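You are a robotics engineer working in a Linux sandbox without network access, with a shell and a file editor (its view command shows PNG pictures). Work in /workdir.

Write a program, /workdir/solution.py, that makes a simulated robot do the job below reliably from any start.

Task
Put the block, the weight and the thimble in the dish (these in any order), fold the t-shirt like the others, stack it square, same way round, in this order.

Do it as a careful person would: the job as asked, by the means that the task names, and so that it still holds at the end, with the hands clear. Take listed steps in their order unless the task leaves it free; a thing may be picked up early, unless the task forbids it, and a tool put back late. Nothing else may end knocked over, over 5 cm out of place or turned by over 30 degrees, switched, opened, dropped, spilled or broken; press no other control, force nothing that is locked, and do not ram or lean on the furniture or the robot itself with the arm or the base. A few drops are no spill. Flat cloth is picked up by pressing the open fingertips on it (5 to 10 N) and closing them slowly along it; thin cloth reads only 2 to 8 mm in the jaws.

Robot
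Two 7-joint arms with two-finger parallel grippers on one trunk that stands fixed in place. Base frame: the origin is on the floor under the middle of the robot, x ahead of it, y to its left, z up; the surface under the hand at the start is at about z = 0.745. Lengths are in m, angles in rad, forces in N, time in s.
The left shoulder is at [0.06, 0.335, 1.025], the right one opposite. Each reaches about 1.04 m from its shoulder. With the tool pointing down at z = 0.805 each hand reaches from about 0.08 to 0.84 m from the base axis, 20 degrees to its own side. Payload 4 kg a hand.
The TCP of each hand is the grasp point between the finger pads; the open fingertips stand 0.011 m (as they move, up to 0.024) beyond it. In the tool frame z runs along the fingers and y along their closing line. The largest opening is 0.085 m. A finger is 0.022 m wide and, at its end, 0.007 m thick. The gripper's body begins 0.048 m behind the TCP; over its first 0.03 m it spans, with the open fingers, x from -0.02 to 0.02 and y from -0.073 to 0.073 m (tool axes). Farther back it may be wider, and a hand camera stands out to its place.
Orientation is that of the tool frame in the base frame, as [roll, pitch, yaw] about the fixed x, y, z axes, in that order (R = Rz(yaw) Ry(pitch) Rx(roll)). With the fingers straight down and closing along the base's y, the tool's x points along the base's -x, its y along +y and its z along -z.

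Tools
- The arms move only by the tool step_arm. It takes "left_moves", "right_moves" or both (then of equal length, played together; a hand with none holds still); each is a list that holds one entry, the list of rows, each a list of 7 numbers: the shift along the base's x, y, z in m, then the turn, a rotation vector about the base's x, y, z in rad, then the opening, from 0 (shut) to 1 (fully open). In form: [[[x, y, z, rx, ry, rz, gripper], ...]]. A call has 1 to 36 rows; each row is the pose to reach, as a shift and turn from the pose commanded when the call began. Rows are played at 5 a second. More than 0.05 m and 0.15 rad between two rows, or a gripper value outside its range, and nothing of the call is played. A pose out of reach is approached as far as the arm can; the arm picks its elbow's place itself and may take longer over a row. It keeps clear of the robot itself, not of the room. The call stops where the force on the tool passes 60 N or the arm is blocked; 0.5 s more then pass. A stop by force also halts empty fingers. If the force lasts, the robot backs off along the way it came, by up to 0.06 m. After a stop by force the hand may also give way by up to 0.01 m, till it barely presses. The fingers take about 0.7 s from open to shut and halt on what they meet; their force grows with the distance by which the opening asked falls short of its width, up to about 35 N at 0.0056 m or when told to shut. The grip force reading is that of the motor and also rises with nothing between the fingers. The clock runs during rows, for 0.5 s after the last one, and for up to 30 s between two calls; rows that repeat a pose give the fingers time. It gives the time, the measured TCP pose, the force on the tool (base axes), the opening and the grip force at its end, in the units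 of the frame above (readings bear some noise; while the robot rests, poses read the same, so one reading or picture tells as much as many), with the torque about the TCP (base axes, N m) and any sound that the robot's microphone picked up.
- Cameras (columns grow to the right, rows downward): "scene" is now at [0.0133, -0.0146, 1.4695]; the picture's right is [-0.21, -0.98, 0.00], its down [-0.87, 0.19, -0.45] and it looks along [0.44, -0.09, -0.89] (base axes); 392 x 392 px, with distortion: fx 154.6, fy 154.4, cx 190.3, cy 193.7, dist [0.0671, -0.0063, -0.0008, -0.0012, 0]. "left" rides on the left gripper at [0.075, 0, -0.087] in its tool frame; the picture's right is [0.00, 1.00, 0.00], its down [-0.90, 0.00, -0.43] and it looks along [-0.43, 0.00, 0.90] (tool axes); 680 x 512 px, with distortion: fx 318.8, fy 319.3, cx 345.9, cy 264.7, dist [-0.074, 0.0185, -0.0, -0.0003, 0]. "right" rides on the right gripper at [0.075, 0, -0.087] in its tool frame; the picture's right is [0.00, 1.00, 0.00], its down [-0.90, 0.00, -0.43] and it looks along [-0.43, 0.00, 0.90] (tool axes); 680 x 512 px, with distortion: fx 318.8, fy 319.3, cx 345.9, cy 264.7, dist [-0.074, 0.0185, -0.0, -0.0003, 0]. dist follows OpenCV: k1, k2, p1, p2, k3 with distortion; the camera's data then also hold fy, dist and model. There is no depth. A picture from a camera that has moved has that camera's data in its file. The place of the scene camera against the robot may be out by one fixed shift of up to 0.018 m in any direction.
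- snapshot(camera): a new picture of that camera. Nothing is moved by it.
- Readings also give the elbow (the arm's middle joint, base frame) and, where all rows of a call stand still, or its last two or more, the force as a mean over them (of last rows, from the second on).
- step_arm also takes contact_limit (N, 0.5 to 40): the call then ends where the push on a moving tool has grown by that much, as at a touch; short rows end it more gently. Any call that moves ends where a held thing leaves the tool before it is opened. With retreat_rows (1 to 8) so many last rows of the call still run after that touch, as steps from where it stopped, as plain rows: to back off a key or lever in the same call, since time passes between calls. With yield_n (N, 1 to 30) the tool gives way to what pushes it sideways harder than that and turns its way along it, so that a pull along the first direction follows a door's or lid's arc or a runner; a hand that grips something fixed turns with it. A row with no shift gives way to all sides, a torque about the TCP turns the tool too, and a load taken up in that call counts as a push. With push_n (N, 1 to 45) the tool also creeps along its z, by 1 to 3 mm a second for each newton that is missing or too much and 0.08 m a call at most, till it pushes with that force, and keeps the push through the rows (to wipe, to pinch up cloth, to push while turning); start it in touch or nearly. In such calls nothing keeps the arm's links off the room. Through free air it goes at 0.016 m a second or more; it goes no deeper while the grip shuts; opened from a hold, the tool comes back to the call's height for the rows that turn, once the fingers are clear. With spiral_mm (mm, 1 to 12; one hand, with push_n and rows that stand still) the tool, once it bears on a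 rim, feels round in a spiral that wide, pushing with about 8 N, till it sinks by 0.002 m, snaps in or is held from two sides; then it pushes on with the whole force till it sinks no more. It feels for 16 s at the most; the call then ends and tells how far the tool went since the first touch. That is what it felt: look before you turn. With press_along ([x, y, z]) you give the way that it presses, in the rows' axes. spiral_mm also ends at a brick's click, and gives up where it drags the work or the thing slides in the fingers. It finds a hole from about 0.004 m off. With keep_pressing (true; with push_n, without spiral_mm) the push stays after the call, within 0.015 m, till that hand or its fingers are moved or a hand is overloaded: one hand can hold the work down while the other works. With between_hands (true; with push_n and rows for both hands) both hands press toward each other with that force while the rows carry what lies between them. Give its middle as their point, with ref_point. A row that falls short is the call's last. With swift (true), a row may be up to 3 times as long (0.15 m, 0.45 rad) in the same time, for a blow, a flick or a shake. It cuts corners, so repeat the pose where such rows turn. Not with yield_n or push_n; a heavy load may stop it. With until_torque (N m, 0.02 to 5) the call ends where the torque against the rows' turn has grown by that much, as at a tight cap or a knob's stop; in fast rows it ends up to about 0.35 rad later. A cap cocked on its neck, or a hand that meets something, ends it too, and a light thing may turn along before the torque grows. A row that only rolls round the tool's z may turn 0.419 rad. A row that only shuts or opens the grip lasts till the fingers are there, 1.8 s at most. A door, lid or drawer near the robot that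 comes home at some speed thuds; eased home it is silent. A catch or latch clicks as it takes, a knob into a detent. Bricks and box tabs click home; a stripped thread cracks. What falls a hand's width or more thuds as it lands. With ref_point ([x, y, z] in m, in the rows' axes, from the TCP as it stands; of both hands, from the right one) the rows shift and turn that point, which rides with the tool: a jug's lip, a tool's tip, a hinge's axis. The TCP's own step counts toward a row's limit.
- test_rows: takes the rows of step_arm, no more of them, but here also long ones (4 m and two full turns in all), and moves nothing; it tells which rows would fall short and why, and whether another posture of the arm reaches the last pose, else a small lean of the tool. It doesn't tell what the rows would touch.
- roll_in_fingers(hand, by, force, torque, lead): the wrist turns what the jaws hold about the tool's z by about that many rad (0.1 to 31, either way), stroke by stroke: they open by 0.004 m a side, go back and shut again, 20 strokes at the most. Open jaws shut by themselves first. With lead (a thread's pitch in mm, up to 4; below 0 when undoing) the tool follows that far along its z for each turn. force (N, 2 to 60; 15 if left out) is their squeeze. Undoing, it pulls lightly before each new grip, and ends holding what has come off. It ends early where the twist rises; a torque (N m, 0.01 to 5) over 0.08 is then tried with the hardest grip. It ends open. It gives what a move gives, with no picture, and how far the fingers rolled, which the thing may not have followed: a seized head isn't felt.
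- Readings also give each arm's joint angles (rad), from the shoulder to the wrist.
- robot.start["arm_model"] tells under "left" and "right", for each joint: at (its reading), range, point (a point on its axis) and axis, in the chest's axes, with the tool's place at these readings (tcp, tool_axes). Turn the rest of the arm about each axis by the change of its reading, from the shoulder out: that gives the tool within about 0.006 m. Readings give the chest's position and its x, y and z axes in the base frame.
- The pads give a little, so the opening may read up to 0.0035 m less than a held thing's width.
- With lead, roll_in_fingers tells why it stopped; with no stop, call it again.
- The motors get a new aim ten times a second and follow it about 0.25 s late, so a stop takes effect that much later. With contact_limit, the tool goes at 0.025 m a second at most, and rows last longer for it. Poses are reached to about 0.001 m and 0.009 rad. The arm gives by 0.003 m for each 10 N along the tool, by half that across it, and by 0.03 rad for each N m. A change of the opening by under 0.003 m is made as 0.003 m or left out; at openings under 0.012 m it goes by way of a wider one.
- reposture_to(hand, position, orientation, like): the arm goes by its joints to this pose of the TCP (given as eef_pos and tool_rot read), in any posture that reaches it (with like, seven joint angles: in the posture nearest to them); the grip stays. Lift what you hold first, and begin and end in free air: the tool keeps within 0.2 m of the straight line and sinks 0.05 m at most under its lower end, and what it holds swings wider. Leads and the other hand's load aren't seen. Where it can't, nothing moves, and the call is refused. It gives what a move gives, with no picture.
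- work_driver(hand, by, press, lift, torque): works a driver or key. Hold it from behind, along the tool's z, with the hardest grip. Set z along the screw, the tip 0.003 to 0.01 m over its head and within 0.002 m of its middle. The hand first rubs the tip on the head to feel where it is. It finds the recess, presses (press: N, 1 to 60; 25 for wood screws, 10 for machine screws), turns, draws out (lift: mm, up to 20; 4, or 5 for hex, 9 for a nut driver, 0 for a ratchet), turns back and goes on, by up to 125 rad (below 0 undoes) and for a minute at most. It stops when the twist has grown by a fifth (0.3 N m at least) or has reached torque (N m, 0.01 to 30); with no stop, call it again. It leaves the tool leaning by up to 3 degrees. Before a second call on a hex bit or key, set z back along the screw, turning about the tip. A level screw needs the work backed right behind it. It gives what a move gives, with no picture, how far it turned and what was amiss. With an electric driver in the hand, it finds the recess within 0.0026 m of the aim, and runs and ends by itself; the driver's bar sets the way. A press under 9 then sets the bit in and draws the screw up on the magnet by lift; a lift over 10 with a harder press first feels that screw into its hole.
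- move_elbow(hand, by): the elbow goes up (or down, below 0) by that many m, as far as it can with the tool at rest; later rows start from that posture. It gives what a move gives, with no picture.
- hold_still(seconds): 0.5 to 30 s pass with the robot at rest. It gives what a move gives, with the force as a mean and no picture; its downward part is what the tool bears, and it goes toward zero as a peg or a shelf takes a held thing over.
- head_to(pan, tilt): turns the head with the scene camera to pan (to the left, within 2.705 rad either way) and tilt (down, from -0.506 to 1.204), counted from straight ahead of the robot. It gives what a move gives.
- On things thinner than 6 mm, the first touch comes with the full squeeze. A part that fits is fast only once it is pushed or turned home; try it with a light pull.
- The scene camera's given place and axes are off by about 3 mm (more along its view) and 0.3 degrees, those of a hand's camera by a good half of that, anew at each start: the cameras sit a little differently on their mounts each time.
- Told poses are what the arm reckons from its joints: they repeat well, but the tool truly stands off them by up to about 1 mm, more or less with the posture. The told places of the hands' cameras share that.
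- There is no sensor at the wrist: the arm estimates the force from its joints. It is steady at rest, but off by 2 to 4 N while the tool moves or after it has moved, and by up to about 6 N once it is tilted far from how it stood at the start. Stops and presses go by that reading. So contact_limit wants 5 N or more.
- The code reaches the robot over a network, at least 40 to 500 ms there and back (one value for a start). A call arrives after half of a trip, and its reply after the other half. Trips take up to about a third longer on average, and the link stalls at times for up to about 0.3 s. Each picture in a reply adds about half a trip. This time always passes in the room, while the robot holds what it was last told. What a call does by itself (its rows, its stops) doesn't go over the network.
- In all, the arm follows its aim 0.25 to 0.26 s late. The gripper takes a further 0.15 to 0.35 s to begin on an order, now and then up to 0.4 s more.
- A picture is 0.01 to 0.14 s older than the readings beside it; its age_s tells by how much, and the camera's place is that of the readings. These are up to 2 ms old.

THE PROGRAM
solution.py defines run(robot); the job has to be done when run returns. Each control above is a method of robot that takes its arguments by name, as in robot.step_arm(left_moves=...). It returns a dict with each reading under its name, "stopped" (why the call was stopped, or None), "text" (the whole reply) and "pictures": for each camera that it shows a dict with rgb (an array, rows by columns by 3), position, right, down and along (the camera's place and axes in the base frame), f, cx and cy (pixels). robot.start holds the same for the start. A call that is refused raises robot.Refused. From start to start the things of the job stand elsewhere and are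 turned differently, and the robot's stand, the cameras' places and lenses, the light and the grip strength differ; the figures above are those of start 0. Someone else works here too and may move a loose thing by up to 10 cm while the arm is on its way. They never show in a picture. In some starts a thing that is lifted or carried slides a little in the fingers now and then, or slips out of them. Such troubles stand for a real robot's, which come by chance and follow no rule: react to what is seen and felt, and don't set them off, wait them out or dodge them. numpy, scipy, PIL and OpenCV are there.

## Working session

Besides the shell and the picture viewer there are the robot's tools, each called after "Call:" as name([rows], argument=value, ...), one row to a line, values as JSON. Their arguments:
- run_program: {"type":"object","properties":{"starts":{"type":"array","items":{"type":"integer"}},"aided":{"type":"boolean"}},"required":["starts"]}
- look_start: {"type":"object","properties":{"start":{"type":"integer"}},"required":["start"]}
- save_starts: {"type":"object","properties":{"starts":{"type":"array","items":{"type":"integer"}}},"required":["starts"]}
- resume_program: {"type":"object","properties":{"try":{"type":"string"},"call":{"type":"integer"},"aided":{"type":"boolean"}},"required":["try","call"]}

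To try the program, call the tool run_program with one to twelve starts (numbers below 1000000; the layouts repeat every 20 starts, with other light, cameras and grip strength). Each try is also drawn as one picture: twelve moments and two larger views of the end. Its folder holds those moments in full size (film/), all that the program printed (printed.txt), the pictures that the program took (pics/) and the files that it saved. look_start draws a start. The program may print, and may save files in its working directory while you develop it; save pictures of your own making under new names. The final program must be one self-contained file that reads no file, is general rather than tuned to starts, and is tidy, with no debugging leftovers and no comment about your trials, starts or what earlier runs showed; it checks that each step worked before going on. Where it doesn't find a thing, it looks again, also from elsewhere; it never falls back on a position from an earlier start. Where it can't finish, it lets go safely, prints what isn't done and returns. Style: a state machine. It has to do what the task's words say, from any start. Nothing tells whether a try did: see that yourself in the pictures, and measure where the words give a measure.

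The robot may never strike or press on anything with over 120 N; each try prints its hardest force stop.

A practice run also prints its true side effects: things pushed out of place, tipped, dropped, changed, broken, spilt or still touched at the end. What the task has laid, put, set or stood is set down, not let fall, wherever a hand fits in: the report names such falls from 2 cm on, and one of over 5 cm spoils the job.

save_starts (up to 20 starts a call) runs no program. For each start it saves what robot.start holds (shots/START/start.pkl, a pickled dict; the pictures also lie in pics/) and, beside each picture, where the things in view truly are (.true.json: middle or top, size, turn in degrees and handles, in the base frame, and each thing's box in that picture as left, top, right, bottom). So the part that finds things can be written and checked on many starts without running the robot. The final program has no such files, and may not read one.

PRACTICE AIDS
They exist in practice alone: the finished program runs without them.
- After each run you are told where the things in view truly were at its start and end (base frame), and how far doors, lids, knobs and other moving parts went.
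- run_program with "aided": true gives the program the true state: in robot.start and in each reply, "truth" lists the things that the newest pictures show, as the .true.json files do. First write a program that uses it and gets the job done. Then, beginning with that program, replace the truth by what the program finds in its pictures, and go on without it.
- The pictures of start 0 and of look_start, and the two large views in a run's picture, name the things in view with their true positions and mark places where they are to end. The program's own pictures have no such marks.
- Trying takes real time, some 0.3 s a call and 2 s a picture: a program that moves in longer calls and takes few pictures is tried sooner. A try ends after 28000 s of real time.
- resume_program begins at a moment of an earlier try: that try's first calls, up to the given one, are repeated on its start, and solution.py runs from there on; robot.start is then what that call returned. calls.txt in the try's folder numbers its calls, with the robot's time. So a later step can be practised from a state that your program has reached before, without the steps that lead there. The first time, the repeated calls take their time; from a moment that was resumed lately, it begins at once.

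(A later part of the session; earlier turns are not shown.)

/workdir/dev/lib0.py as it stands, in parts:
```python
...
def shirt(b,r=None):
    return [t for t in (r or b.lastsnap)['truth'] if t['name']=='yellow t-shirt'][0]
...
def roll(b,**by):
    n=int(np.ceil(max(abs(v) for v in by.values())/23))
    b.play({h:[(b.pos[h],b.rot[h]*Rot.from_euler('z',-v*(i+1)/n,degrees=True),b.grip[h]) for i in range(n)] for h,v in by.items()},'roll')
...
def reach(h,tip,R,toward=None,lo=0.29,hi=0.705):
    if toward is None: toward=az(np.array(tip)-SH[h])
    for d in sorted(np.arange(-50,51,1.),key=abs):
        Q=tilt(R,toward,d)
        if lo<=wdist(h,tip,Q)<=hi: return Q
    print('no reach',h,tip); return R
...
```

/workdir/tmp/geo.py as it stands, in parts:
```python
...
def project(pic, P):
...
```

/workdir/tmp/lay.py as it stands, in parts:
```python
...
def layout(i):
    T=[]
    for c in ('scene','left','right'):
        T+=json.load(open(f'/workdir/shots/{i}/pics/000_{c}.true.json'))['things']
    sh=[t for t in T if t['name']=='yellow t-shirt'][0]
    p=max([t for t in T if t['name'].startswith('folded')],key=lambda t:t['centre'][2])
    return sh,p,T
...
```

```bash
cd /workdir; cat > tmp/st.py <<'E'
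import sys,pickle,os; sys.path.insert(0,'/workdir/tmp')
from geo import *; from lay import layout
for i in [10,30,50,70,1,21,41,7,27,14,34,19,39,6,126,8,208,16,316,3,423]:
    sh,p,T=layout(i); s=pickle.load(open(f'shots/{i}/start.pkl','rb'))
    d={t['name']:t for t in T if 'centre' in t}
    print(i,sh['own_corners'][0],p['centre'],p['yaw'],d['dish']['centre'],d['dish']['yaw'],d['block']['centre'],d['block']['yaw'],d['thimble']['centre'][:2],s['chest position'],s['right_eef_pos'])
E
python3 tmp/st.py; cat > tmp/col.py <<'E'
import sys,pickle,os; sys.path.insert(0,'/workdir/tmp')
from geo import *; from lay import layout
R={}
for i in map(int,os.listdir('shots')):
    sh,p,T=layout(i); s=pickle.load(open(f'shots/{i}/start.pkl','rb')); d={t['name']:t for t in T if 'centre' in t}
    x0,y0=sh['own_corners'][0][0],sh['neck'][1]
    pts={'shirt':[x0+0.25,y0,0.748],'table':[x0+0.2,y0-0.19,0.745],'block':np.add(d['block']['centre'],[0,0,0.017]),'dish':d['dish']['centre'],'weight':d['weight']['centre'],'thimble':np.add(d['thimble']['centre'],[0,0,0.012])}
    for c,pic in s['pictures'].items():
        for k,P in pts.items():
            u,v=project(pic,P); h,w=pic['rgb'].shape[:2]
            if not(3<u<w-3 and 3<v<(290 if c!='scene' else h-3)): continue
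            u,v=int(round(u)),int(round(v)); r=1 if c!='scene' else 0
            q=pic['rgb'][v-r:v+r+1,u-r:u+r+1].reshape(-1,3).mean(0)
            R.setdefault((c=='scene',k),[]).append([q.max(),(min(q[0],q[1])-q[2])/q.max(),(q[0]-q[1])/q.max(),(min(q[1],q[2])-q[0])/q.max()])
for k,v in sorted(R.items()):
    v=np.array(v); print(k,len(v),*[f"{n}:{np.round(np.percentile(v[:,j],[0,10,50,90,100]),2)}" for j,n in enumerate(['V','yel','red','teal'])])
E
python3 tmp/col.py
```

```text
10 [0.387, -0.333, 0.747] [0.595, -0.56, 0.776] -108.0 [0.497, 0.123, 0.755] -90.0 [0.477, -0.167, 0.766] -87.0 [0.587, -0.077] [-0.0001, -0.0, 1.0247] [0.4694, -0.2738, 1.0676]
30 [0.387, -0.333, 0.747] [0.595, -0.56, 0.776] -108.0 [0.497, 0.123, 0.755] -90.0 [0.477, -0.167, 0.766] -87.0 [0.587, -0.077] [-0.0, 0.0001, 1.0248] [0.4856, -0.3356, 1.0159]
50 [0.387, -0.333, 0.747] [0.595, -0.56, 0.776] -108.0 [0.497, 0.123, 0.755] -90.0 [0.477, -0.167, 0.766] -87.0 [0.587, -0.077] [-0.0, -0.0, 1.0248] [0.4841, -0.398, 0.995]
70 [0.387, -0.333, 0.747] [0.595, -0.56, 0.776] -108.0 [0.497, 0.123, 0.755] -90.0 [0.477, -0.167, 0.766] -87.0 [0.587, -0.077] [-0.0, -0.0001, 1.0249] [0.4561, -0.2953, 1.0288]
1 [0.237, -0.384, 0.747] [0.392, -0.597, 0.776] -80.0 [0.347, 0.073, 0.755] -90.0 [0.327, -0.217, 0.766] -87.0 [0.437, -0.127] [-0.0001, 0.0, 1.0248] [0.5387, -0.5245, 0.9805]
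21 [0.237, -0.384, 0.747] [0.392, -0.597, 0.776] -80.0 [0.347, 0.073, 0.755] -90.0 [0.327, -0.217, 0.766] -87.0 [0.437, -0.127] [-0.0001, 0.0001, 1.0247] [0.4801, -0.4035, 1.0123]
41 [0.237, -0.383, 0.747] [0.392, -0.597, 0.776] -80.0 [0.347, 0.073, 0.755] -90.0 [0.327, -0.217, 0.766] -87.0 [0.437, -0.127] [0.0, 0.0002, 1.0248] [0.4154, -0.4697, 1.0756]
7 [0.287, -0.333, 0.747] [0.502, -0.568, 0.776] -102.0 [0.397, 0.123, 0.755] -90.0 [0.377, -0.167, 0.766] -87.0 [0.487, -0.077] [-0.0, -0.0001, 1.0248] [0.5361, -0.4961, 1.0243]
27 [0.287, -0.333, 0.747] [0.502, -0.568, 0.776] -102.0 [0.397, 0.123, 0.755] -90.0 [0.377, -0.167, 0.766] -87.0 [0.487, -0.077] [-0.0001, -0.0, 1.0247] [0.4857, -0.359, 1.0044]
14 [0.387, -0.333, 0.747] [0.581, -0.546, 0.776] -94.0 [0.497, 0.123, 0.755] -90.0 [0.477, -0.167, 0.766] -87.0 [0.587, -0.077] [0.0001, 0.0, 1.0246] [0.5304, -0.3221, 0.9845]
34 [0.387, -0.333, 0.747] [0.581, -0.546, 0.776] -94.0 [0.497, 0.123, 0.755] -90.0 [0.477, -0.167, 0.766] -87.0 [0.587, -0.077] [0.0002, 0.0, 1.0248] [0.4841, -0.4041, 1.0032]
19 [0.287, -0.183, 0.747] [0.533, -0.417, 0.776] -72.0 [0.397, 0.273, 0.755] -90.0 [0.371, -0.015, 0.766] -90.0 [0.487, 0.073] [-0.0001, 0.0, 1.0247] [0.4949, -0.225, 1.0236]
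39 [0.287, -0.183, 0.747] [0.533, -0.417, 0.776] -72.0 [0.397, 0.273, 0.755] -90.0 [0.371, -0.015, 0.766] -90.0 [0.487, 0.073] [0.0003, -0.0003, 1.0249] [0.501, -0.211, 1.0555]
6 [0.237, -0.233, 0.747] [0.34, -0.43, 0.776] -91.0 [0.347, 0.223, 0.755] -90.0 [0.332, -0.068, 0.766] -91.0 [0.437, 0.023] [0.0001, -0.0, 1.0249] [0.4951, -0.2253, 1.0495]
126 [0.237, -0.233, 0.747] [0.34, -0.43, 0.776] -91.0 [0.347, 0.223, 0.755] -90.0 [0.332, -0.068, 0.766] -91.0 [0.437, 0.023] [-0.0001, 0.0002, 1.0248] [0.4927, -0.2303, 1.0221]
8 [0.337, -0.383, 0.747] [0.458, -0.605, 0.776] -84.0 [0.447, 0.073, 0.755] -90.0 [0.427, -0.217, 0.766] -87.0 [0.537, -0.127] [-0.0, 0.0, 1.0247] [0.5554, -0.4367, 1.0024]
208 [0.337, -0.384, 0.747] [0.458, -0.605, 0.776] -84.0 [0.447, 0.073, 0.755] -90.0 [0.427, -0.217, 0.766] -87.0 [0.537, -0.127] [0.0001, -0.0, 1.0248] [0.4838, -0.3983, 1.0006]
16 [0.387, -0.284, 0.747] [0.586, -0.51, 0.776] -92.0 [0.497, 0.173, 0.755] -90.0 [0.477, -0.117, 0.766] -87.0 [0.587, -0.027] [0.0001, -0.0001, 1.0246] [0.4878, -0.3068, 1.0214]
316 [0.387, -0.283, 0.747] [0.586, -0.51, 0.776] -92.0 [0.497, 0.173, 0.755] -90.0 [0.477, -0.117, 0.766] -87.0 [0.587, -0.027] [0.0, -0.0, 1.0248] [0.4562, -0.2957, 1.0267]
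3 [0.237, -0.284, 0.747] [0.428, -0.522, 0.776] -64.0 [0.347, 0.173, 0.755] -90.0 [0.327, -0.117, 0.766] -87.0 [0.437, -0.027] [0.0, -0.0001, 1.0248] [0.4817, -0.2519, 1.0144]
423 [0.237, -0.283, 0.747] [0.428, -0.522, 0.776] -64.0 [0.347, 0.173, 0.755] -90.0 [0.327, -0.117, 0.766] -87.0 [0.437, -0.027] [-0.0001, 0.0002, 1.0247] [0.4693, -0.2748, 1.0572]
(False, 'block') 57 V:[129.89 145.16 174.11 210.87 221.11] yel:[0.17 0.2  0.22 0.24 0.25] red:[0.09 0.14 0.18 0.2  0.23] teal:[-0.45 -0.43 -0.4  -0.35 -0.26]
(False, 'dish') 32 V:[112.   119.2  138.11 175.73 192.89] yel:[-0.45 -0.4  -0.37 -0.31 -0.27] red:[-0.42 -0.4  -0.37 -0.32 -0.27] teal:[0.27 0.31 0.36 0.39 0.4 ]
(False, 'shirt') 49 V:[148.33 153.67 182.33 214.56 234.78] yel:[0.46 0.47 0.49 0.51 0.53] red:[0.12 0.18 0.2  0.23 0.32] teal:[-0.78 -0.73 -0.69 -0.67 -0.6 ]
(False, 'table') 45 V:[144.11 166.76 200.56 244.51 255.  ] yel:[-0.02  0.03  0.05  0.08  0.1 ] red:[-0.04 -0.    0.03  0.06  0.08] teal:[-0.16 -0.13 -0.08 -0.05  0.02]
(False, 'thimble') 56 V:[110.44 147.06 207.33 251.22 255.  ] yel:[-0.12 -0.02  0.02  0.11  0.35] red:[-0.07 -0.02  0.01  0.07  0.2 ] teal:[-0.54 -0.16 -0.03  0.01  0.07]
(False, 'weight') 53 V:[26.89 33.07 43.   65.42 82.56] yel:[-0.05 -0.01  0.09  0.29  0.35] red:[-0.05  0.01  0.06  0.18  0.2 ] teal:[-0.55 -0.45 -0.16 -0.02  0.05]
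(True, 'block') 32 V:[100.  161.4 206.  232.4 242. ] yel:[0.15 0.17 0.2  0.23 0.29] red:[0.12 0.13 0.16 0.19 0.3 ] teal:[-0.59 -0.41 -0.36 -0.3  -0.28]
(True, 'dish') 32 V:[139.  145.1 169.  192.5 212. ] yel:[-0.4  -0.37 -0.32 -0.25 -0.2 ] red:[-0.38 -0.37 -0.31 -0.28 -0.25] teal:[0.2  0.25 0.31 0.36 0.37]
(True, 'shirt') 32 V:[164.  183.4 209.  237.7 247. ] yel:[0.45 0.46 0.48 0.5  0.52] red:[0.15 0.17 0.19 0.22 0.3 ] teal:[-0.75 -0.7  -0.68 -0.65 -0.61]
(True, 'table') 32 V:[176.  203.1 229.5 253.9 255. ] yel:[-0.03  0.    0.05  0.09  0.11] red:[-0.03 -0.    0.02  0.07  0.14] teal:[-0.25 -0.13 -0.07 -0.01  0.01]
(True, 'thimble') 32 V:[111.  137.5 197.5 234.8 255. ] yel:[0.16 0.27 0.43 0.47 0.52] red:[0.05 0.11 0.18 0.24 0.28] teal:[-0.75 -0.71 -0.62 -0.37 -0.22]
(True, 'weight') 32 V:[ 30.   47.2  75.5 114.6 138. ] yel:[-0.03  0.05  0.16  0.44  0.52] red:[0.   0.04 0.1  0.24 0.31] teal:[-0.76 -0.68 -0.25 -0.11  0.  ]
```

Create /workdir/dev/core.py:
```python
"""Clear the t-shirt into the dish, fold it, and stack it on the pile.

The shirt lies face down with its collar away from the robot.  Both sides are
folded in and the hem is brought up to the collar.  The packet is then turned
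half round on the table, taken up by its fold with both hands, and drawn over
the pile's far edge, which leaves it face up with the collar away from the robot.

Lengths are in metres and angles in degrees; places are in the base frame.
"""
from dataclasses import dataclass, replace

import cv2
import numpy as np
from scipy.spatial.transform import Rotation

SIDE = {"left": 1, "right": -1}
SHOULDER = {hand: np.array([0.06, 0.335 * sign, 1.025]) for hand, sign in SIDE.items()}
TIP_BEYOND_TCP = 0.024
TIP_BEYOND_WRIST = 0.333
WRIST_NEAR, WRIST_FAR = 0.285, 0.718     # comfortable distances of the wrist from the shoulder
WRIST_LIMIT = 0.729
OPEN = 0.085
FINGER_WIDTH = 0.022
FINGERS_DOWN = Rotation.from_matrix(np.diag([-1.0, 1.0, -1.0]))

TABLE = 0.745
CLOTH = TABLE + 0.004
CLEAR = TABLE + 0.11                     # fingertips at this height pass over everything


class Trouble(Exception):
    """A step did not work; its state may be tried again."""


class Unfinished(Exception):
    """The job cannot be taken further."""


# ---------------------------------------------------------------- geometry

def unit(angle):
    return np.array([np.cos(np.radians(angle)), np.sin(np.radians(angle))])


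def azimuth(vector):
    return float(np.degrees(np.arctan2(vector[1], vector[0])))


def nearest_angle(angle, near, period=360):
    return near + (angle - near + period / 2) % period - period / 2


def at_height(xy, z):
    return np.array([xy[0], xy[1], z], float)


def swing(lean):
    """The turn that makes downward fingers lean along the vector `lean`, by its length."""
    return Rotation.from_rotvec(np.radians([lean[1], -lean[0], 0.0]))


@dataclass(frozen=True)
class Aim:
    """A hand's pose: where its shut fingertips meet, its yaw, its lean and its opening.

    The jaws close along the azimuth yaw + 90; the camera is on the side yaw + 180.
    """
    tip: np.ndarray
    yaw: float
    lean: np.ndarray
    gap: float

    @staticmethod
    def upright(xy, z, yaw, gap=OPEN):
        return Aim(at_height(xy, z), yaw, np.zeros(2), gap)

    @property
    def rotation(self):
        return swing(self.lean) * Rotation.from_euler("z", self.yaw, degrees=True) * FINGERS_DOWN

    @property
    def axes(self):
        return self.rotation.as_matrix().T

    @property
    def tcp(self):
        return self.tip - TIP_BEYOND_TCP * self.axes[2]

    def with_rotation(self, rotation):
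        along = rotation.as_matrix()[:, 2]
        lean = unit(azimuth(along)) * np.degrees(np.arccos(np.clip(-along[2], -1, 1)))
        yaw = azimuth((swing(lean).inv() * rotation * FINGERS_DOWN.inv()).as_matrix()[:, 0])
        return replace(self, yaw=nearest_angle(yaw, self.yaw), lean=lean)

    def tipped(self, toward, angle):
        return self.with_rotation(swing(unit(toward) * angle) * self.rotation)

    def shifted(self, xy=(0, 0), z=0.0, **changes):
        return replace(self, tip=self.tip + at_height(xy, z), **changes)

    def backed_off(self, distance):
        return replace(self, tip=self.tip - distance * self.axes[2])

    def on_corner(self):
        """The same pose, moved so that the fingertips' lowest corner is where `tip` was."""
        across = self.axes[0] * -np.sign(self.axes[0][2])
        share = min(1.0, abs(across[2]) / 0.2)
        return replace(self, tip=self.tip - FINGER_WIDTH / 2 * across * [share, share, 1])

    def toward(self, other, share):
        return Aim(*(a + share * (b - a) for a, b in zip(vars(self).values(), vars(other).values())))


def stretch(hand, aim):
    return np.linalg.norm(aim.tip - TIP_BEYOND_WRIST * aim.axes[2] - SHOULDER[hand])


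def reachable(hand, aim):
    """The aim, leaning toward or away from the shoulder if it cannot be reached as it is."""
    if WRIST_NEAR - 0.012 <= stretch(hand, aim) <= WRIST_LIMIT + 0.001:
        return aim
    outward = azimuth(aim.tip - SHOULDER[hand])
    for angle in sorted(range(-50, 81), key=abs):
        leaning = aim.tipped(outward, angle)
        if WRIST_NEAR <= stretch(hand, leaning) <= WRIST_FAR:
            return leaning
    raise Trouble(f"a place is out of the {hand} hand's reach")


def yaw_for(hand, xy, closing):
    """The yaw that closes the jaws along `closing` and leaves the wrist room to roll."""
    outward = azimuth(np.asarray(xy)[:2] - SHOULDER[hand][:2])
    return nearest_angle(closing + 90, outward + 105 * SIDE[hand], 180)


def edge_aim(hand, tip, heading, inward, pitch, gap=0.0):
    """A hand on a cloth edge that runs across `heading`, leaning in toward the other hand."""
    sign = SIDE[hand]
    return Aim(tip, heading + 90 * sign, unit(heading - 90 * sign) * inward, gap).tipped(heading, pitch)


def edge_leans(hand, tip, heading, inward, pitch):
    """The leans nearest to (inward, pitch) at which `tip` is within reach, or None."""
    inwards, pitches = np.meshgrid(inward + np.arange(-10.0, 26), np.arange(-35.0, 91))
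    i, p = np.radians(inwards)[..., None], np.radians(pitches)[..., None]
    along = (np.cos(i) * (np.sin(p) * at_height(unit(heading), 0) - np.cos(p) * [0, 0, 1])
             + np.sin(i) * at_height(unit(heading - 90 * SIDE[hand]), 0))
    wrist = np.linalg.norm(tip - TIP_BEYOND_WRIST * along - SHOULDER[hand], axis=-1)
    cost = (2 * (inwards - inward)) ** 2 + (pitches - pitch) ** 2
    cost += (4000 * np.maximum(wrist - WRIST_FAR, 0)) ** 2
    cost[(wrist < WRIST_NEAR) | (wrist > WRIST_LIMIT)] = np.inf
    best = np.unravel_index(cost.argmin(), cost.shape)
    return (inwards[best], pitches[best]) if np.isfinite(cost[best]) else None


@dataclass(frozen=True)
class EdgeHold:
    """A cloth edge held between both hands."""
    half_span: float
    inward: dict

    def tip(self, hand, middle, z, heading):
        corner = FINGER_WIDTH / 2 * np.sin(np.radians(self.inward[hand]))
        return at_height(middle + unit(heading + 90) * SIDE[hand] * self.half_span, z + corner)

    def reaches(self, middle, z, heading):
        return all(edge_leans(hand, self.tip(hand, middle, z, heading), heading, self.inward[hand], 0)
                   for hand in SIDE)

    def paths(self, stations):
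        """Both hands' aims for the stations (middle, height, heading, pitch) of the edge."""
        paths = {hand: [] for hand in SIDE}
        for middle, z, heading, pitch in stations:
            for hand in SIDE:
                tip = self.tip(hand, middle, z, heading)
                leans = edge_leans(hand, tip, heading, self.inward[hand], pitch)
                if leans is None:
                    raise Trouble(f"the cloth would be out of the {hand} hand's reach")
                pitch = leans[1]
                paths[hand].append(edge_aim(hand, tip, heading, *leans))
        return paths


@dataclass(frozen=True)
class Patch:
    """A rectangle on the table; `length` lies along `heading`."""
    centre: np.ndarray
    heading: float
    length: float
    width: float

    @staticmethod
    def around(points, heading=None):
        """The least rectangle around the points: along `heading`, or else along its long side."""
        centre, (a, b), angle = cv2.minAreaRect(points.astype(np.float32))
        if heading is None:
            best = nearest_angle(angle if a > b else angle + 90, 0, 180)
        else:
            best = nearest_angle(angle, heading, 90)
        if abs(nearest_angle(best - angle, 0, 180)) > 45:
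            a, b = b, a
        return Patch(np.array(centre), best, a, b)

    @property
    def ahead(self):
        return unit(self.heading)

    @property
    def aside(self):
        return unit(self.heading + 90)

    def point(self, along, across=0.0):
        return self.centre + along * self.ahead + across * self.aside

    def local(self, points):
        return (points - self.centre) @ np.column_stack([self.ahead, self.aside])

    def distance(self, points):
        """How far the points lie outside; negative inside."""
        return (np.abs(self.local(points)) - [self.length / 2, self.width / 2]).max(axis=-1)


# ---------------------------------------------------------------- pictures

class View:
    """A picture with its camera, balanced so that the table is grey."""

    def __init__(self, picture, white, aim=None):
        self.picture = picture
        self.rgb = picture["rgb"].astype(np.float32) / white.astype(np.float32)
        self.free = np.ones(self.rgb.shape[:2], np.uint8)
        if aim is not None:
            self.hide_gripper(aim)

    @staticmethod
    def table_colour(picture):
        rgb = picture["rgb"].reshape(-1, 3).astype(float)
        bright = rgb.max(axis=1)
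        grey = (np.ptp(rgb, axis=1) < 0.22 * bright) & (bright > 0.6 * np.percentile(bright, 90))
        return np.median(rgb[grey], axis=0) if grey.mean() > 0.03 else np.full(3, 200.0)

    def project(self, points):
        pic = self.picture
        x, y, z = ((points - pic["position"]) @ np.asarray(pic[axis]) for axis in ("right", "down", "along"))
        z = np.maximum(z, 1e-3)
        x, y = x / z, y / z
        shrink = 2.5 / np.maximum(np.hypot(x, y), 2.5)
        x, y = x * shrink, y * shrink
        k1, k2, p1, p2, k3 = pic.get("dist", np.zeros(5))
        r2 = x * x + y * y
        radial = 1 + r2 * (k1 + r2 * (k2 + r2 * k3))
        u = x * radial + 2 * p1 * x * y + p2 * (r2 + 2 * x * x)
        v = y * radial + p1 * (r2 + 2 * y * y) + 2 * p2 * x * y
        return np.stack([pic["f"] * u + pic["cx"], pic.get("fy", pic["f"]) * v + pic["cy"]], axis=-1)

    def hide_gripper(self, aim):
        inner, end = aim.gap / 2 - 0.003, finger_end(aim.gap) + 0.004
        pad = [(0.014, inner, end), (0.014, inner + 0.016, end), (0.014, inner, -0.03),
               (0.016, inner + 0.026, -0.015)]
        links = [(0.014, inner, -0.022), (0.016, inner + 0.026, -0.012), (0.021, 0.08, -0.05),
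                 (0.023, 0.08, -0.08), (0.023, min(inner, 0.004), -0.075)]
        body = [(0.024, 0.045, -0.058), (0.024, 0, -0.058), (0.04, 0.045, -0.085), (0.04, 0, -0.085)]
        for part in (pad, links, body):
            for sign in (1, -1):
                corners = np.array([(x * flip, y * sign, z) for x, y, z in part for flip in (1, -1)])
                pixels = self.project(aim.tcp + corners @ aim.axes).astype(np.int32)
                cv2.fillConvexPoly(self.free, cv2.convexHull(pixels), 0)


def finger_end(gap):
    """How far the fingertips stand beyond the TCP; they swing back as the jaws open."""
    link = 0.0572
    return TIP_BEYOND_TCP - link + np.sqrt(link ** 2 - (gap / 2 - 0.005) ** 2)


class Plan:
    """A square of a level plane as a view shows it, drawn as if from straight above."""

    def __init__(self, view, centre, z, reach, cell=0.0015):
        steps = np.arange(-reach, reach, cell)
        self.cell = cell
        self.xy = np.asarray(centre)[:2] + np.stack(np.meshgrid(steps, steps, indexing="ij"), axis=-1)
        pixels = view.project(np.dstack([self.xy, np.full(self.xy.shape[:2], z)])).astype(np.float32)
        self.seen = cv2.remap(view.free, pixels, None, cv2.INTER_NEAREST) > 0
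        rgb = cv2.remap(view.rgb, pixels, None, cv2.INTER_LINEAR, borderMode=cv2.BORDER_REPLICATE)
        red, green, blue = cv2.split(cv2.GaussianBlur(rgb, (0, 0), 0.7))
        self.bright = np.maximum.reduce([red, green, blue]) + 0.02
        self.yellowness = (np.minimum(red, green) - blue) / self.bright
        self.warmth = (red - blue) / self.bright
        self.cloth = self.seen & (self.yellowness > 0.27)
        self.teal = self.seen & ((np.minimum(green, blue) - red) / self.bright > 0.2)

    def disc(self, diameter):
        size = 2 * int(round(diameter / self.cell / 2)) + 1
        return cv2.getStructuringElement(cv2.MORPH_ELLIPSE, (size, size))

    def blobs(self, mask, thinnest, least, most=np.inf):
        """The mask's parts with areas in the range, holes filled and thin bits dropped, largest first."""
        mask = cv2.morphologyEx(mask.astype(np.uint8), cv2.MORPH_OPEN, self.disc(thinnest))
        contours, hierarchy = cv2.findContours(mask, cv2.RETR_CCOMP, cv2.CHAIN_APPROX_SIMPLE)
        parts = []
        for index, contour in enumerate(contours):
            if hierarchy[0, index, 3] < 0 and least <= cv2.contourArea(contour) * self.cell ** 2 <= most:
                parts.append(cv2.drawContours(np.zeros_like(mask), [contour], 0, 1, cv2.FILLED) > 0)
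        return sorted(parts, key=lambda part: -part.sum())

    def ring(self, part, width):
        return (cv2.dilate(part.astype(np.uint8), self.disc(2 * width)) > 0) & ~part

    def whole(self, part):
        return self.seen[self.ring(part, 0.003)].mean() > 0.97

    def cloth_at(self, xy, least=0.012):
        """The piece of cloth that lies nearest to xy."""
        parts = self.blobs(self.cloth, 0.003, least)
        if not parts:
            raise Trouble("no cloth is in sight")
        return min(parts, key=lambda part: np.linalg.norm(self.xy[part] - xy, axis=1).min())


def fit_edge(points, origin, outward, span):
    """The line through the outermost points within `span` to either side of origin.

    Returns its point level with origin and the azimuth of its outward normal.
    """
    across = (points - origin) @ unit(outward + 90)
    along = (points - origin) @ unit(outward)
    middles = np.arange(-span + 0.002, span, 0.004)
    rim = np.array([(middle, along[strip].max()) for middle in middles
                    if (strip := np.abs(across - middle) <= 0.002).any()]).reshape(-1, 2)
    if len(rim) < max(3, len(middles) / 3):
        raise Trouble("an edge of the cloth is not in sight")
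    first, second = np.triu_indices(len(rim), max(1, len(rim) // 3))
    slope = np.median((rim[second, 1] - rim[first, 1]) / (rim[second, 0] - rim[first, 0]))
    offset = np.median(rim[:, 1] - slope * rim[:, 0])
    return origin + offset * unit(outward), outward - float(np.degrees(np.arctan(slope)))


def extreme(points, direction):
    """The middle of the points that lie farthest along the azimuth."""
    along = points @ unit(direction)
    return points[along > along.max() - 0.001].mean(axis=0)


def fit_patch(points, heading):
    """A folded garment's rectangle, from its two long edges and its ends."""
    rough = Patch.around(points, heading)
    (left, to_left), (right, to_right) = (
        fit_edge(points, rough.centre, rough.heading + 90 * sign, 0.36 * rough.length) for sign in (1, -1))
    heading = (to_left + to_right) / 2
    middle = (left + right) / 2
    start, end = np.percentile((points - middle) @ unit(heading), [0.05, 99.95])
    return Patch(middle + unit(heading) * (start + end) / 2, heading, end - start, np.linalg.norm(left - right))


@dataclass(frozen=True)
class Flank:
    """One side of a shirt that is still spread: its seam and its cuff."""
    hem_corner: np.ndarray
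    heading: float
    cuff: np.ndarray
    cuff_outward: float

    @staticmethod
    def find(points, sign, heading):
        corner = extreme(points, heading + 135 * sign)
        seam, outward = fit_edge(points, corner + 0.11 * unit(heading), heading + 90 * sign, 0.09)
        heading = outward - 90 * sign
        corner = seam + unit(heading) * ((corner - seam) @ unit(heading))
        sleeve = points[(points - seam) @ unit(outward) > 0.015]
        if len(sleeve) < 0.01 * len(points):
            return None
        upper, lower = extreme(sleeve, heading + 70 * sign), extreme(sleeve, heading + 165 * sign)
        cuff, cuff_outward = fit_edge(sleeve, (upper + lower) / 2, azimuth(upper - lower) + 90 * sign, 0.03)
        return Flank(corner, heading, cuff, cuff_outward)


def find_block(view, near):
    plan = Plan(view, near, TABLE + 0.024, 0.3)
    wood = plan.seen & (plan.warmth > 0.17) & (plan.yellowness > 0.05) & (plan.yellowness < 0.33)
    for part in plan.blobs(wood & (plan.warmth < 0.56), 0.016, 0.004, 0.013):
        patch = Patch.around(plan.xy[part])
        if 0.12 < patch.length < 0.2 and 0.035 < patch.width < 0.085 and plan.whole(part):
            yield patch


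def find_weight(view, near):
    plan = Plan(view, near, TABLE + 0.016, 0.3)
    dark = plan.seen & (plan.bright < 0.42 * np.median(plan.bright[plan.seen])) & ~plan.teal
    for part in plan.blobs(dark & (plan.yellowness < 0.33), 0.009, 0.001, 0.0035):
        patch = Patch.around(plan.xy[part])
        if 0.035 < patch.width < 0.06 and patch.length < 0.075 and plan.whole(part):
            depth = cv2.distanceTransform(part.astype(np.uint8), cv2.DIST_L2, cv2.DIST_MASK_PRECISE)
            yield Patch(plan.xy[depth > 0.9 * depth.max()].mean(axis=0), 0.0, patch.width, patch.width)


def find_thimble(view, near):
    """Its sides mirror what it stands on, but its top is bright and colourless."""
    plan = Plan(view, near, TABLE + 0.026, 0.25, 0.001)
    colourless = plan.seen & (np.abs(plan.warmth) < 0.25) & (plan.yellowness < 0.2) & ~plan.teal
    for part in plan.blobs(colourless, 0.004, 0.00003, 0.0006):
        ring = plan.ring(part, 0.008)
        shine = plan.bright[part].max()
        if shine > 0.75 * np.median(plan.bright[ring]) and plan.seen[ring].all():
            top = part & (plan.bright > 0.6 * shine)
            yield Patch(plan.xy[top].mean(axis=0), 0.0, 0.021, 0.021)


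def find_dish(view, near):
    plan = Plan(view, near, TABLE + 0.017, 0.35, 0.002)
    teal = cv2.morphologyEx(plan.teal.astype(np.uint8), cv2.MORPH_CLOSE, plan.disc(0.02))
    for part in plan.blobs(teal, 0.006, 0.008):
        yield Patch.around(plan.xy[part]), plan.whole(part)


def refit_dish(view, dish):
    """Where a dish of known size lies, from as much of it as shows past the fingers and their load."""
    plan = Plan(view, dish.centre, TABLE + 0.017, 0.26, 0.002)
    bare = plan.seen & (np.abs(plan.warmth) < 0.12) & (plan.bright > 0.4)
    for part in plan.blobs(bare, 0.002, 0, 0.003):
        bare &= ~part
    evidence = plan.teal.astype(np.float32) - (bare | (plan.seen & (plan.yellowness > 0.38)))
    steps = plan.xy - plan.xy[len(plan.xy) // 2, len(plan.xy) // 2]
    margin = int((0.26 - 0.135) / plan.cell)
    fits = []
    for heading in dish.heading + np.arange(-30, 30.1, 1.5):
        stencil = replace(dish, centre=np.zeros(2), heading=heading).distance(steps[margin:-margin, margin:-margin])
        scores = cv2.matchTemplate(evidence, np.clip(0.5 - stencil / plan.cell, 0, 1).astype(np.float32), cv2.TM_CCORR)
        row, column = np.unravel_index(scores.argmax(), scores.shape)
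        shift = plan.cell * (np.array([row, column]) - margin)
        fits.append((scores.max(), replace(dish, centre=dish.centre + shift, heading=heading)))
    score, best = max(fits, key=lambda fit: fit[0])
    return best if score * plan.cell ** 2 > 0.004 else None


@dataclass(frozen=True)
class Thing:
    """A loose thing: how it is found, how it is gripped and where it goes in the dish."""
    name: str
    find: callable
    width: float
    tip_height: float
    slot: tuple
    oblong: bool = False


THINGS = (
    Thing("block", find_block, 0.045, TABLE + 0.009, (0.0, 0.022), oblong=True),
    Thing("weight", find_weight, 0.044, TABLE + 0.006, (-0.04, -0.027)),
    Thing("thimble", find_thimble, 0.021, TABLE + 0.007, (0.05, -0.028)),
)


# ---------------------------------------------------------------- the robot

class Arms:
    """The two arms and their cameras."""

    def __init__(self, robot):
        self.robot = robot
        self.reading = robot.start
        self.yaw = {hand: 120.0 * sign for hand, sign in SIDE.items()}
        self.gap = {hand: min(OPEN, self.width(hand)) for hand in SIDE}
        self.white = {camera: View.table_colour(picture) for camera, picture in robot.start["pictures"].items()}

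    def width(self, hand):
        return self.reading[f"{hand}_grip_width"]

    def now(self, hand):
        rotation = Rotation.from_euler("xyz", self.reading[f"{hand}_tool_rot"])
        tip = self.reading[f"{hand}_eef_pos"] + TIP_BEYOND_TCP * rotation.as_matrix()[:, 2]
        return Aim(tip, self.yaw[hand], np.zeros(2), self.gap[hand]).with_rotation(rotation)

    def view(self, camera, picture=None):
        if picture is None:
            picture = self.robot.snapshot(camera=camera)["pictures"][camera]
        white = self.white.setdefault(camera, View.table_colour(picture))
        aim = replace(self.now(camera), gap=self.width(camera)) if camera in SIDE else None
        return View(picture, white, aim)

    def move(self, paths, step=0.04, rows=1, rest=0, **options):
        """Take the hands through their aims together.  Returns whether they got to the end."""
        plans = {hand: [self.now(hand)] for hand in paths}
        for index in range(max(map(len, paths.values()))):
            legs = {hand: (plans[hand][-1], reachable(hand, path[min(index, len(path) - 1)]))
                    for hand, path in paths.items()}
            count = max(max(rows, np.linalg.norm(b.tip - a.tip) / step,
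                            (abs(b.yaw - a.yaw) + np.linalg.norm(b.lean - a.lean)) / 8)
                        for a, b in legs.values())
            for hand, (a, b) in legs.items():
                plans[hand] += [a.toward(b, share) for share in np.linspace(0, 1, int(np.ceil(count)) + 1)[1:]]
        plans = {hand: plan + plan[-1:] * rest for hand, plan in plans.items()}
        for first in range(0, len(next(iter(plans.values()))) - 1, 36):
            if not self.play({hand: plan[first:first + 37] for hand, plan in plans.items()}, options):
                return False
        return True

    def play(self, plans, options):
        moves = {}
        for hand, (start, *aims) in plans.items():
            origin, back = start.tcp, start.rotation.inv()
            moves[f"{hand}_moves"] = [[[*map(float, aim.tcp - origin), *map(float, (aim.rotation * back).as_rotvec()),
                                       float(np.clip(aim.gap / OPEN, 0, 1))] for aim in aims]]
        self.reading = self.robot.step_arm(**moves, **options)
        arrived = not self.reading["stopped"]
        for hand, plan in plans.items():
            reached = self.now(hand)
            nearest = min(plan, key=lambda aim: np.linalg.norm(aim.tip - reached.tip)
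                          + 0.1 * (aim.rotation * reached.rotation.inv()).magnitude())
            self.yaw[hand], self.gap[hand] = nearest.yaw, plan[-1].gap
            arrived &= np.linalg.norm(reached.tip - plan[-1].tip) < (0.04 if "push_n" in options else 0.015)
        return arrived

    def go(self, paths, **how):
        """Move empty hands.  They stop once when they leave cloth that they pressed, so try twice."""
        if not (self.move(paths, **how) or self.move(paths, **how)):
            raise Trouble("a hand was stopped on its way")

    def travel(self, goals):
        """Bring empty hands to their goals, rising clear of the table first."""
        paths = {}
        for hand, goal in goals.items():
            now = self.now(hand)
            paths[hand] = [now.shifted(z=max(0.0, CLEAR - now.tip[2])),
                           goal.shifted(z=max(0.0, CLEAR - goal.tip[2])), goal]
        self.go(paths, rest=1)

    def set_gap(self, gaps, rest=1):
        self.move({hand: [replace(self.now(hand), gap=gap)] for hand, gap in gaps.items()}, rest=rest)

    def press(self, hands, force):
        self.move({hand: [self.now(hand)] for hand in hands}, rows=5, push_n=force)

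    def look_down(self, hand, xy, height, yaw):
        """A view in which the place xy lies in the middle of the part that the fingers leave free."""
        self.travel({hand: Aim.upright(xy + unit(yaw) * (0.05 - 0.2 * height), TABLE + height, yaw)})
        return self.view(hand)


@dataclass(frozen=True)
class Pinch:
    """A place on a cloth's edge, and the hand's pose for pinching it up."""
    edge: np.ndarray
    outward: float
    bite: float              # how far in from the edge the inner finger stands
    pose: Aim
    thinnest: float          # the least that the jaws read with all layers between them
    height: float = CLOTH

    @property
    def inner(self):
        return self.edge - self.bite * unit(self.outward)

    @property
    def aim(self):
        middle = self.inner + self.pose.gap / 2 * unit(self.outward)
        return replace(self.pose, tip=at_height(middle, CLOTH)).on_corner()


# ---------------------------------------------------------------- the job

class Job:
    """The state machine.  Each state does one step, checks it, and names the next state."""

    TRIES = 4

    def __init__(self, robot):
        self.arms = Arms(robot)
        self.undone = [f"the {thing.name} is not in the dish" for thing in THINGS]
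        self.undone += ["the t-shirt is not folded", "the t-shirt is not stacked"]
        self.waiting = list(THINGS)
        self.places = {}
        self.shirt = self.dish = self.pile = None
        self.body_width = None

    def run(self, state):
        tries = 0
        while state is not None:
            try:
                state, tries = state(), 0
            except (Trouble, self.arms.robot.Refused) as trouble:
                tries += 1
                print(f"{state.__name__}: {trouble}")
                if tries == self.TRIES:
                    raise Unfinished(trouble) from trouble
                self.let_go()

    def let_go(self):
        """Set down whatever is held, open, and rise."""
        arms = self.arms
        holding = [hand for hand in SIDE if arms.gap[hand] == 0 and arms.width(hand) > 0.0005]
        if holding:
            arms.move({hand: [replace(arms.now(hand), tip=at_height(arms.now(hand).tip, CLOTH))] for hand in holding},
                      step=0.01, contact_limit=6)
            arms.set_gap({hand: min(OPEN, arms.width(hand) + 0.02) for hand in holding})
        for _ in range(2):
            low = {hand: arms.now(hand) for hand in SIDE if arms.now(hand).tip[2] < CLEAR - 0.01}
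            if low:
                arms.move({hand: [aim.shifted(z=CLEAR - aim.tip[2])] for hand, aim in low.items()})

    def parked(self, hand):
        """Out of the other arm's way: the left hand past the dish, the right one over the pile."""
        y = self.shirt.centre[1] + (0.5 if hand == "left" else -0.4)
        return Aim.upright((0.4, y), TABLE + 0.24, 45 * SIDE[hand])

    def park(self, *hands):
        away = {hand: self.parked(hand) for hand in hands
                if np.linalg.norm(self.arms.now(hand).tip - self.parked(hand).tip) > 0.06}
        if away:
            self.arms.travel(away)

    # -- finding things

    def survey(self):
        """Find the shirt roughly, then the dish, the pile and the loose things from above it."""
        arms = self.arms
        for pan in (None, 0.0, -0.6, 0.6):
            if pan is not None:
                arms.travel({hand: Aim.upright((0.45, 0.35 * sign), 1.08, 30 * sign) for hand, sign in SIDE.items()})
                arms.robot.head_to(pan=pan, tilt=1.05)
            plans = [Plan(arms.view(camera), (0.6, 0), CLOTH, 0.8, 0.005) for camera in ("scene", *SIDE)]
            cloth = cv2.blur(np.any([plan.cloth for plan in plans], axis=0).astype(np.float32), (81, 81))
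            if cloth.max() > 0.5:
                break
        else:
            raise Trouble("the t-shirt is not in sight")
        self.shirt = Patch(plans[0].xy[cloth > 0.97 * cloth.max()].mean(axis=0), 0.0, 0.44, 0.5)
        view = self.look_at_spread_shirt()[0]
        for thing in THINGS:
            for patch in thing.find(view, self.shirt.centre):
                self.places.setdefault(thing.name, patch)
        self.find_pile(view)
        self.look_at_dish(next((dish.centre for dish, _ in find_dish(view, self.shirt.point(0, 0.25))),
                               self.shirt.point(-0.1, 0.3)))
        return self.clear_thing

    def look_at_spread_shirt(self):
        """A view from high above, and the points that the shirt covers in it."""
        self.park("left")
        for _ in range(3):
            view = self.arms.look_down("right", self.shirt.point(-0.03), 0.36, -3)
            plan = Plan(view, self.shirt.centre, CLOTH - 0.001, 0.42)
            points = plan.xy[plan.cloth_at(self.shirt.centre, 0.05)]
            left, right = (extreme(points, self.shirt.heading + 135 * sign) for sign in (1, -1))
            heading = azimuth(left - right) - 90
            before, hem = self.shirt.centre, (left + right) / 2
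            self.shirt = replace(self.shirt, centre=hem + unit(heading) * self.shirt.length / 2, heading=heading)
            if np.linalg.norm(self.shirt.centre - before) < 0.05:
                return view, points
        raise Trouble("the whole t-shirt does not come into view")

    def find_pile(self, view):
        plan = Plan(view, self.shirt.centre, TABLE + 0.03, 0.7, 0.003)
        for part in plan.blobs(plan.cloth, 0.05, 0.012, 0.08):
            if self.shirt.distance(plan.xy[part].mean(axis=0)) > 0:
                self.pile = Patch.around(plan.xy[part], self.shirt.heading)
                return

    def look_at_dish(self, near):
        self.park("right")
        for offset in ((0, 0), (0, 0), (0.15, 0.1), (-0.05, 0.15), (0.25, -0.1)):
            view = self.arms.look_down("left", near + offset, 0.2, 90)
            for dish, whole in find_dish(view, near + offset):
                near = dish.centre
                if whole:
                    self.dish = dish
                    return view
        raise Trouble("the dish is not in sight")

    def sight(self, thing, view, near):
        """The thing as the view shows it nearest to `near`, leaving out the print on the pile."""
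        found = [patch for patch in thing.find(view, near) if not (self.pile and self.pile.distance(patch.centre) < 0)]
        return min(found, key=lambda patch: np.linalg.norm(patch.centre - near), default=None)

    def search(self, thing):
        """Look for the thing where it was last, then from other places."""
        last = self.places.get(thing.name, self.shirt).centre
        spots = [last, self.dish.centre] + [self.shirt.point(*spot) for spot in (
            (0, 0), (-0.05, 0.18), (-0.05, -0.15), (0.15, 0.15), (0.15, -0.15), (-0.15, 0))]
        for spot in spots:
            hand = "left" if spot[1] > self.shirt.centre[1] - 0.03 else "right"
            self.park(*(other for other in SIDE if other != hand))
            patch = self.sight(thing, self.arms.look_down(hand, spot, 0.2, 70 * SIDE[hand]), spot)
            if patch:
                return patch
        raise Trouble(f"the {thing.name} is not in sight")

    # -- the loose things

    def plan_carry(self, thing, patch):
        """The hand, and its poses at the thing and in the dish, with the least lean that reaches both."""
        slot = self.dish.point(*thing.slot)
        others = [other for name, other in self.places.items() if name != thing.name]

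        def room(closing):
            jaws = patch.centre + np.outer(np.linspace(-1, 1, 9), unit(closing)) * (thing.width / 2 + 0.025)
            return min([0.022] + [other.distance(jaws).min() for other in others])

        if thing.oblong:
            taking, leaving = patch.heading + 90, self.dish.heading + 90
        else:
            leaving = self.dish.heading
            taking = max((leaving + turn for turn in (0, 30, -30, 60, -60, 90)), key=room)
        for angle in range(0, 36, 3):
            for hand in SIDE:
                yaws = yaw_for(hand, patch.centre, taking), yaw_for(hand, slot, leaving)
                for toward in range(0, 360, 30) if angle else [0]:
                    take, leave = (Aim(at_height(xy, thing.tip_height), yaw, unit(toward + yaw) * angle, 0.0)
                                   for xy, yaw in zip((patch.centre, slot), yaws))
                    if all(WRIST_NEAR <= stretch(hand, aim.shifted(z=z)) <= WRIST_FAR
                           for aim in (take, leave) for z in (0, 0.05)):
                        lift = (thing.width / 2 + 0.007) * abs(take.axes[1][2]) + 0.011 * abs(take.axes[0][2])
                        return hand, take.shifted(z=lift), leave.shifted(z=lift)
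        raise Trouble(f"the {thing.name} is out of reach")

    def approach(self, thing):
        """Bring open jaws over the thing, following it if it has been moved."""
        patch = self.places.get(thing.name) or self.search(thing)
        gap = min(OPEN, thing.width + 0.04)
        for _ in range(5):
            self.places[thing.name] = patch
            hand, take, _ = self.plan_carry(thing, patch)
            self.park(*(other for other in SIDE if other != hand))
            self.arms.travel({hand: replace(take, gap=gap).backed_off(0.1)})
            seen = self.sight(thing, self.arms.view(hand), patch.centre)
            settled = seen and np.linalg.norm(seen.centre - patch.centre) < 0.02 and (
                abs(nearest_angle(seen.heading - patch.heading, 0, 180)) < 15)
            patch = seen or self.search(thing)
            if settled:
                self.places[thing.name] = patch
                chosen, take, leave = self.plan_carry(thing, patch)
                if chosen == hand:
                    return hand, replace(take, gap=gap), leave
        raise Trouble(f"the {thing.name} does not stay where it was seen")

    def pick(self, thing, hand, take):
        arms = self.arms
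        arms.go({hand: [take.backed_off(0.045)]}, rest=1)
        seen = self.sight(thing, arms.view(hand), take.tip[:2])
        if not thing.oblong and (seen is None or np.linalg.norm(seen.centre - take.tip[:2]) > 0.012):
            raise Trouble(f"the {thing.name} is no longer under the hand")
        arms.move({hand: [take]}, step=0.01, contact_limit=10)
        if arms.now(hand).tip[2] > take.tip[2] + 0.006:
            raise Trouble(f"the fingers met something on their way down to the {thing.name}")
        arms.set_gap({hand: 0.0})
        if not 0.4 * thing.width < arms.width(hand) < thing.width + 0.012:
            raise Trouble(f"the jaws did not close on the {thing.name}")

    def carry(self, thing, hand, path, **how):
        arrived = self.arms.move({hand: path}, **how)
        if self.arms.width(hand) < 0.4 * thing.width:
            self.places[thing.name] = replace(self.places[thing.name], centre=self.arms.now(hand).tip[:2])
            raise Trouble(f"the {thing.name} slipped out of the fingers")
        return arrived

    def place(self, thing, hand, leave):
        arms = self.arms
        lift = 0.043
        path = [arms.now(hand).shifted(z=lift), leave.shifted(z=lift)]
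        for _ in range(4):
            self.carry(thing, hand, path, step=0.03, rest=1)
            dish = refit_dish(arms.view(hand), self.dish)
            if dish is None:
                raise Trouble("the dish is not under the hand")
            turn = dish.heading - self.dish.heading
            shift = dish.point(*thing.slot) - arms.now(hand).tip[:2]
            self.dish = dish
            leave = replace(leave, tip=at_height(dish.point(*thing.slot), leave.tip[2]), yaw=leave.yaw + turn)
            path = [leave.shifted(z=lift)]
            if np.linalg.norm(shift) < 0.015:
                break
        self.carry(thing, hand, path, rest=1)
        self.carry(thing, hand, [leave.shifted(z=-0.006)], step=0.005, contact_limit=6)
        arms.set_gap({hand: arms.width(hand) + 0.009})
        arms.go({hand: [arms.now(hand).backed_off(0.05)]}, step=0.02)
        self.places[thing.name] = replace(self.places[thing.name], centre=leave.tip[:2], heading=dish.heading)

    def clear_thing(self):
        thing = self.waiting[0]
        hand, take, leave = self.approach(thing)
        self.pick(thing, hand, take)
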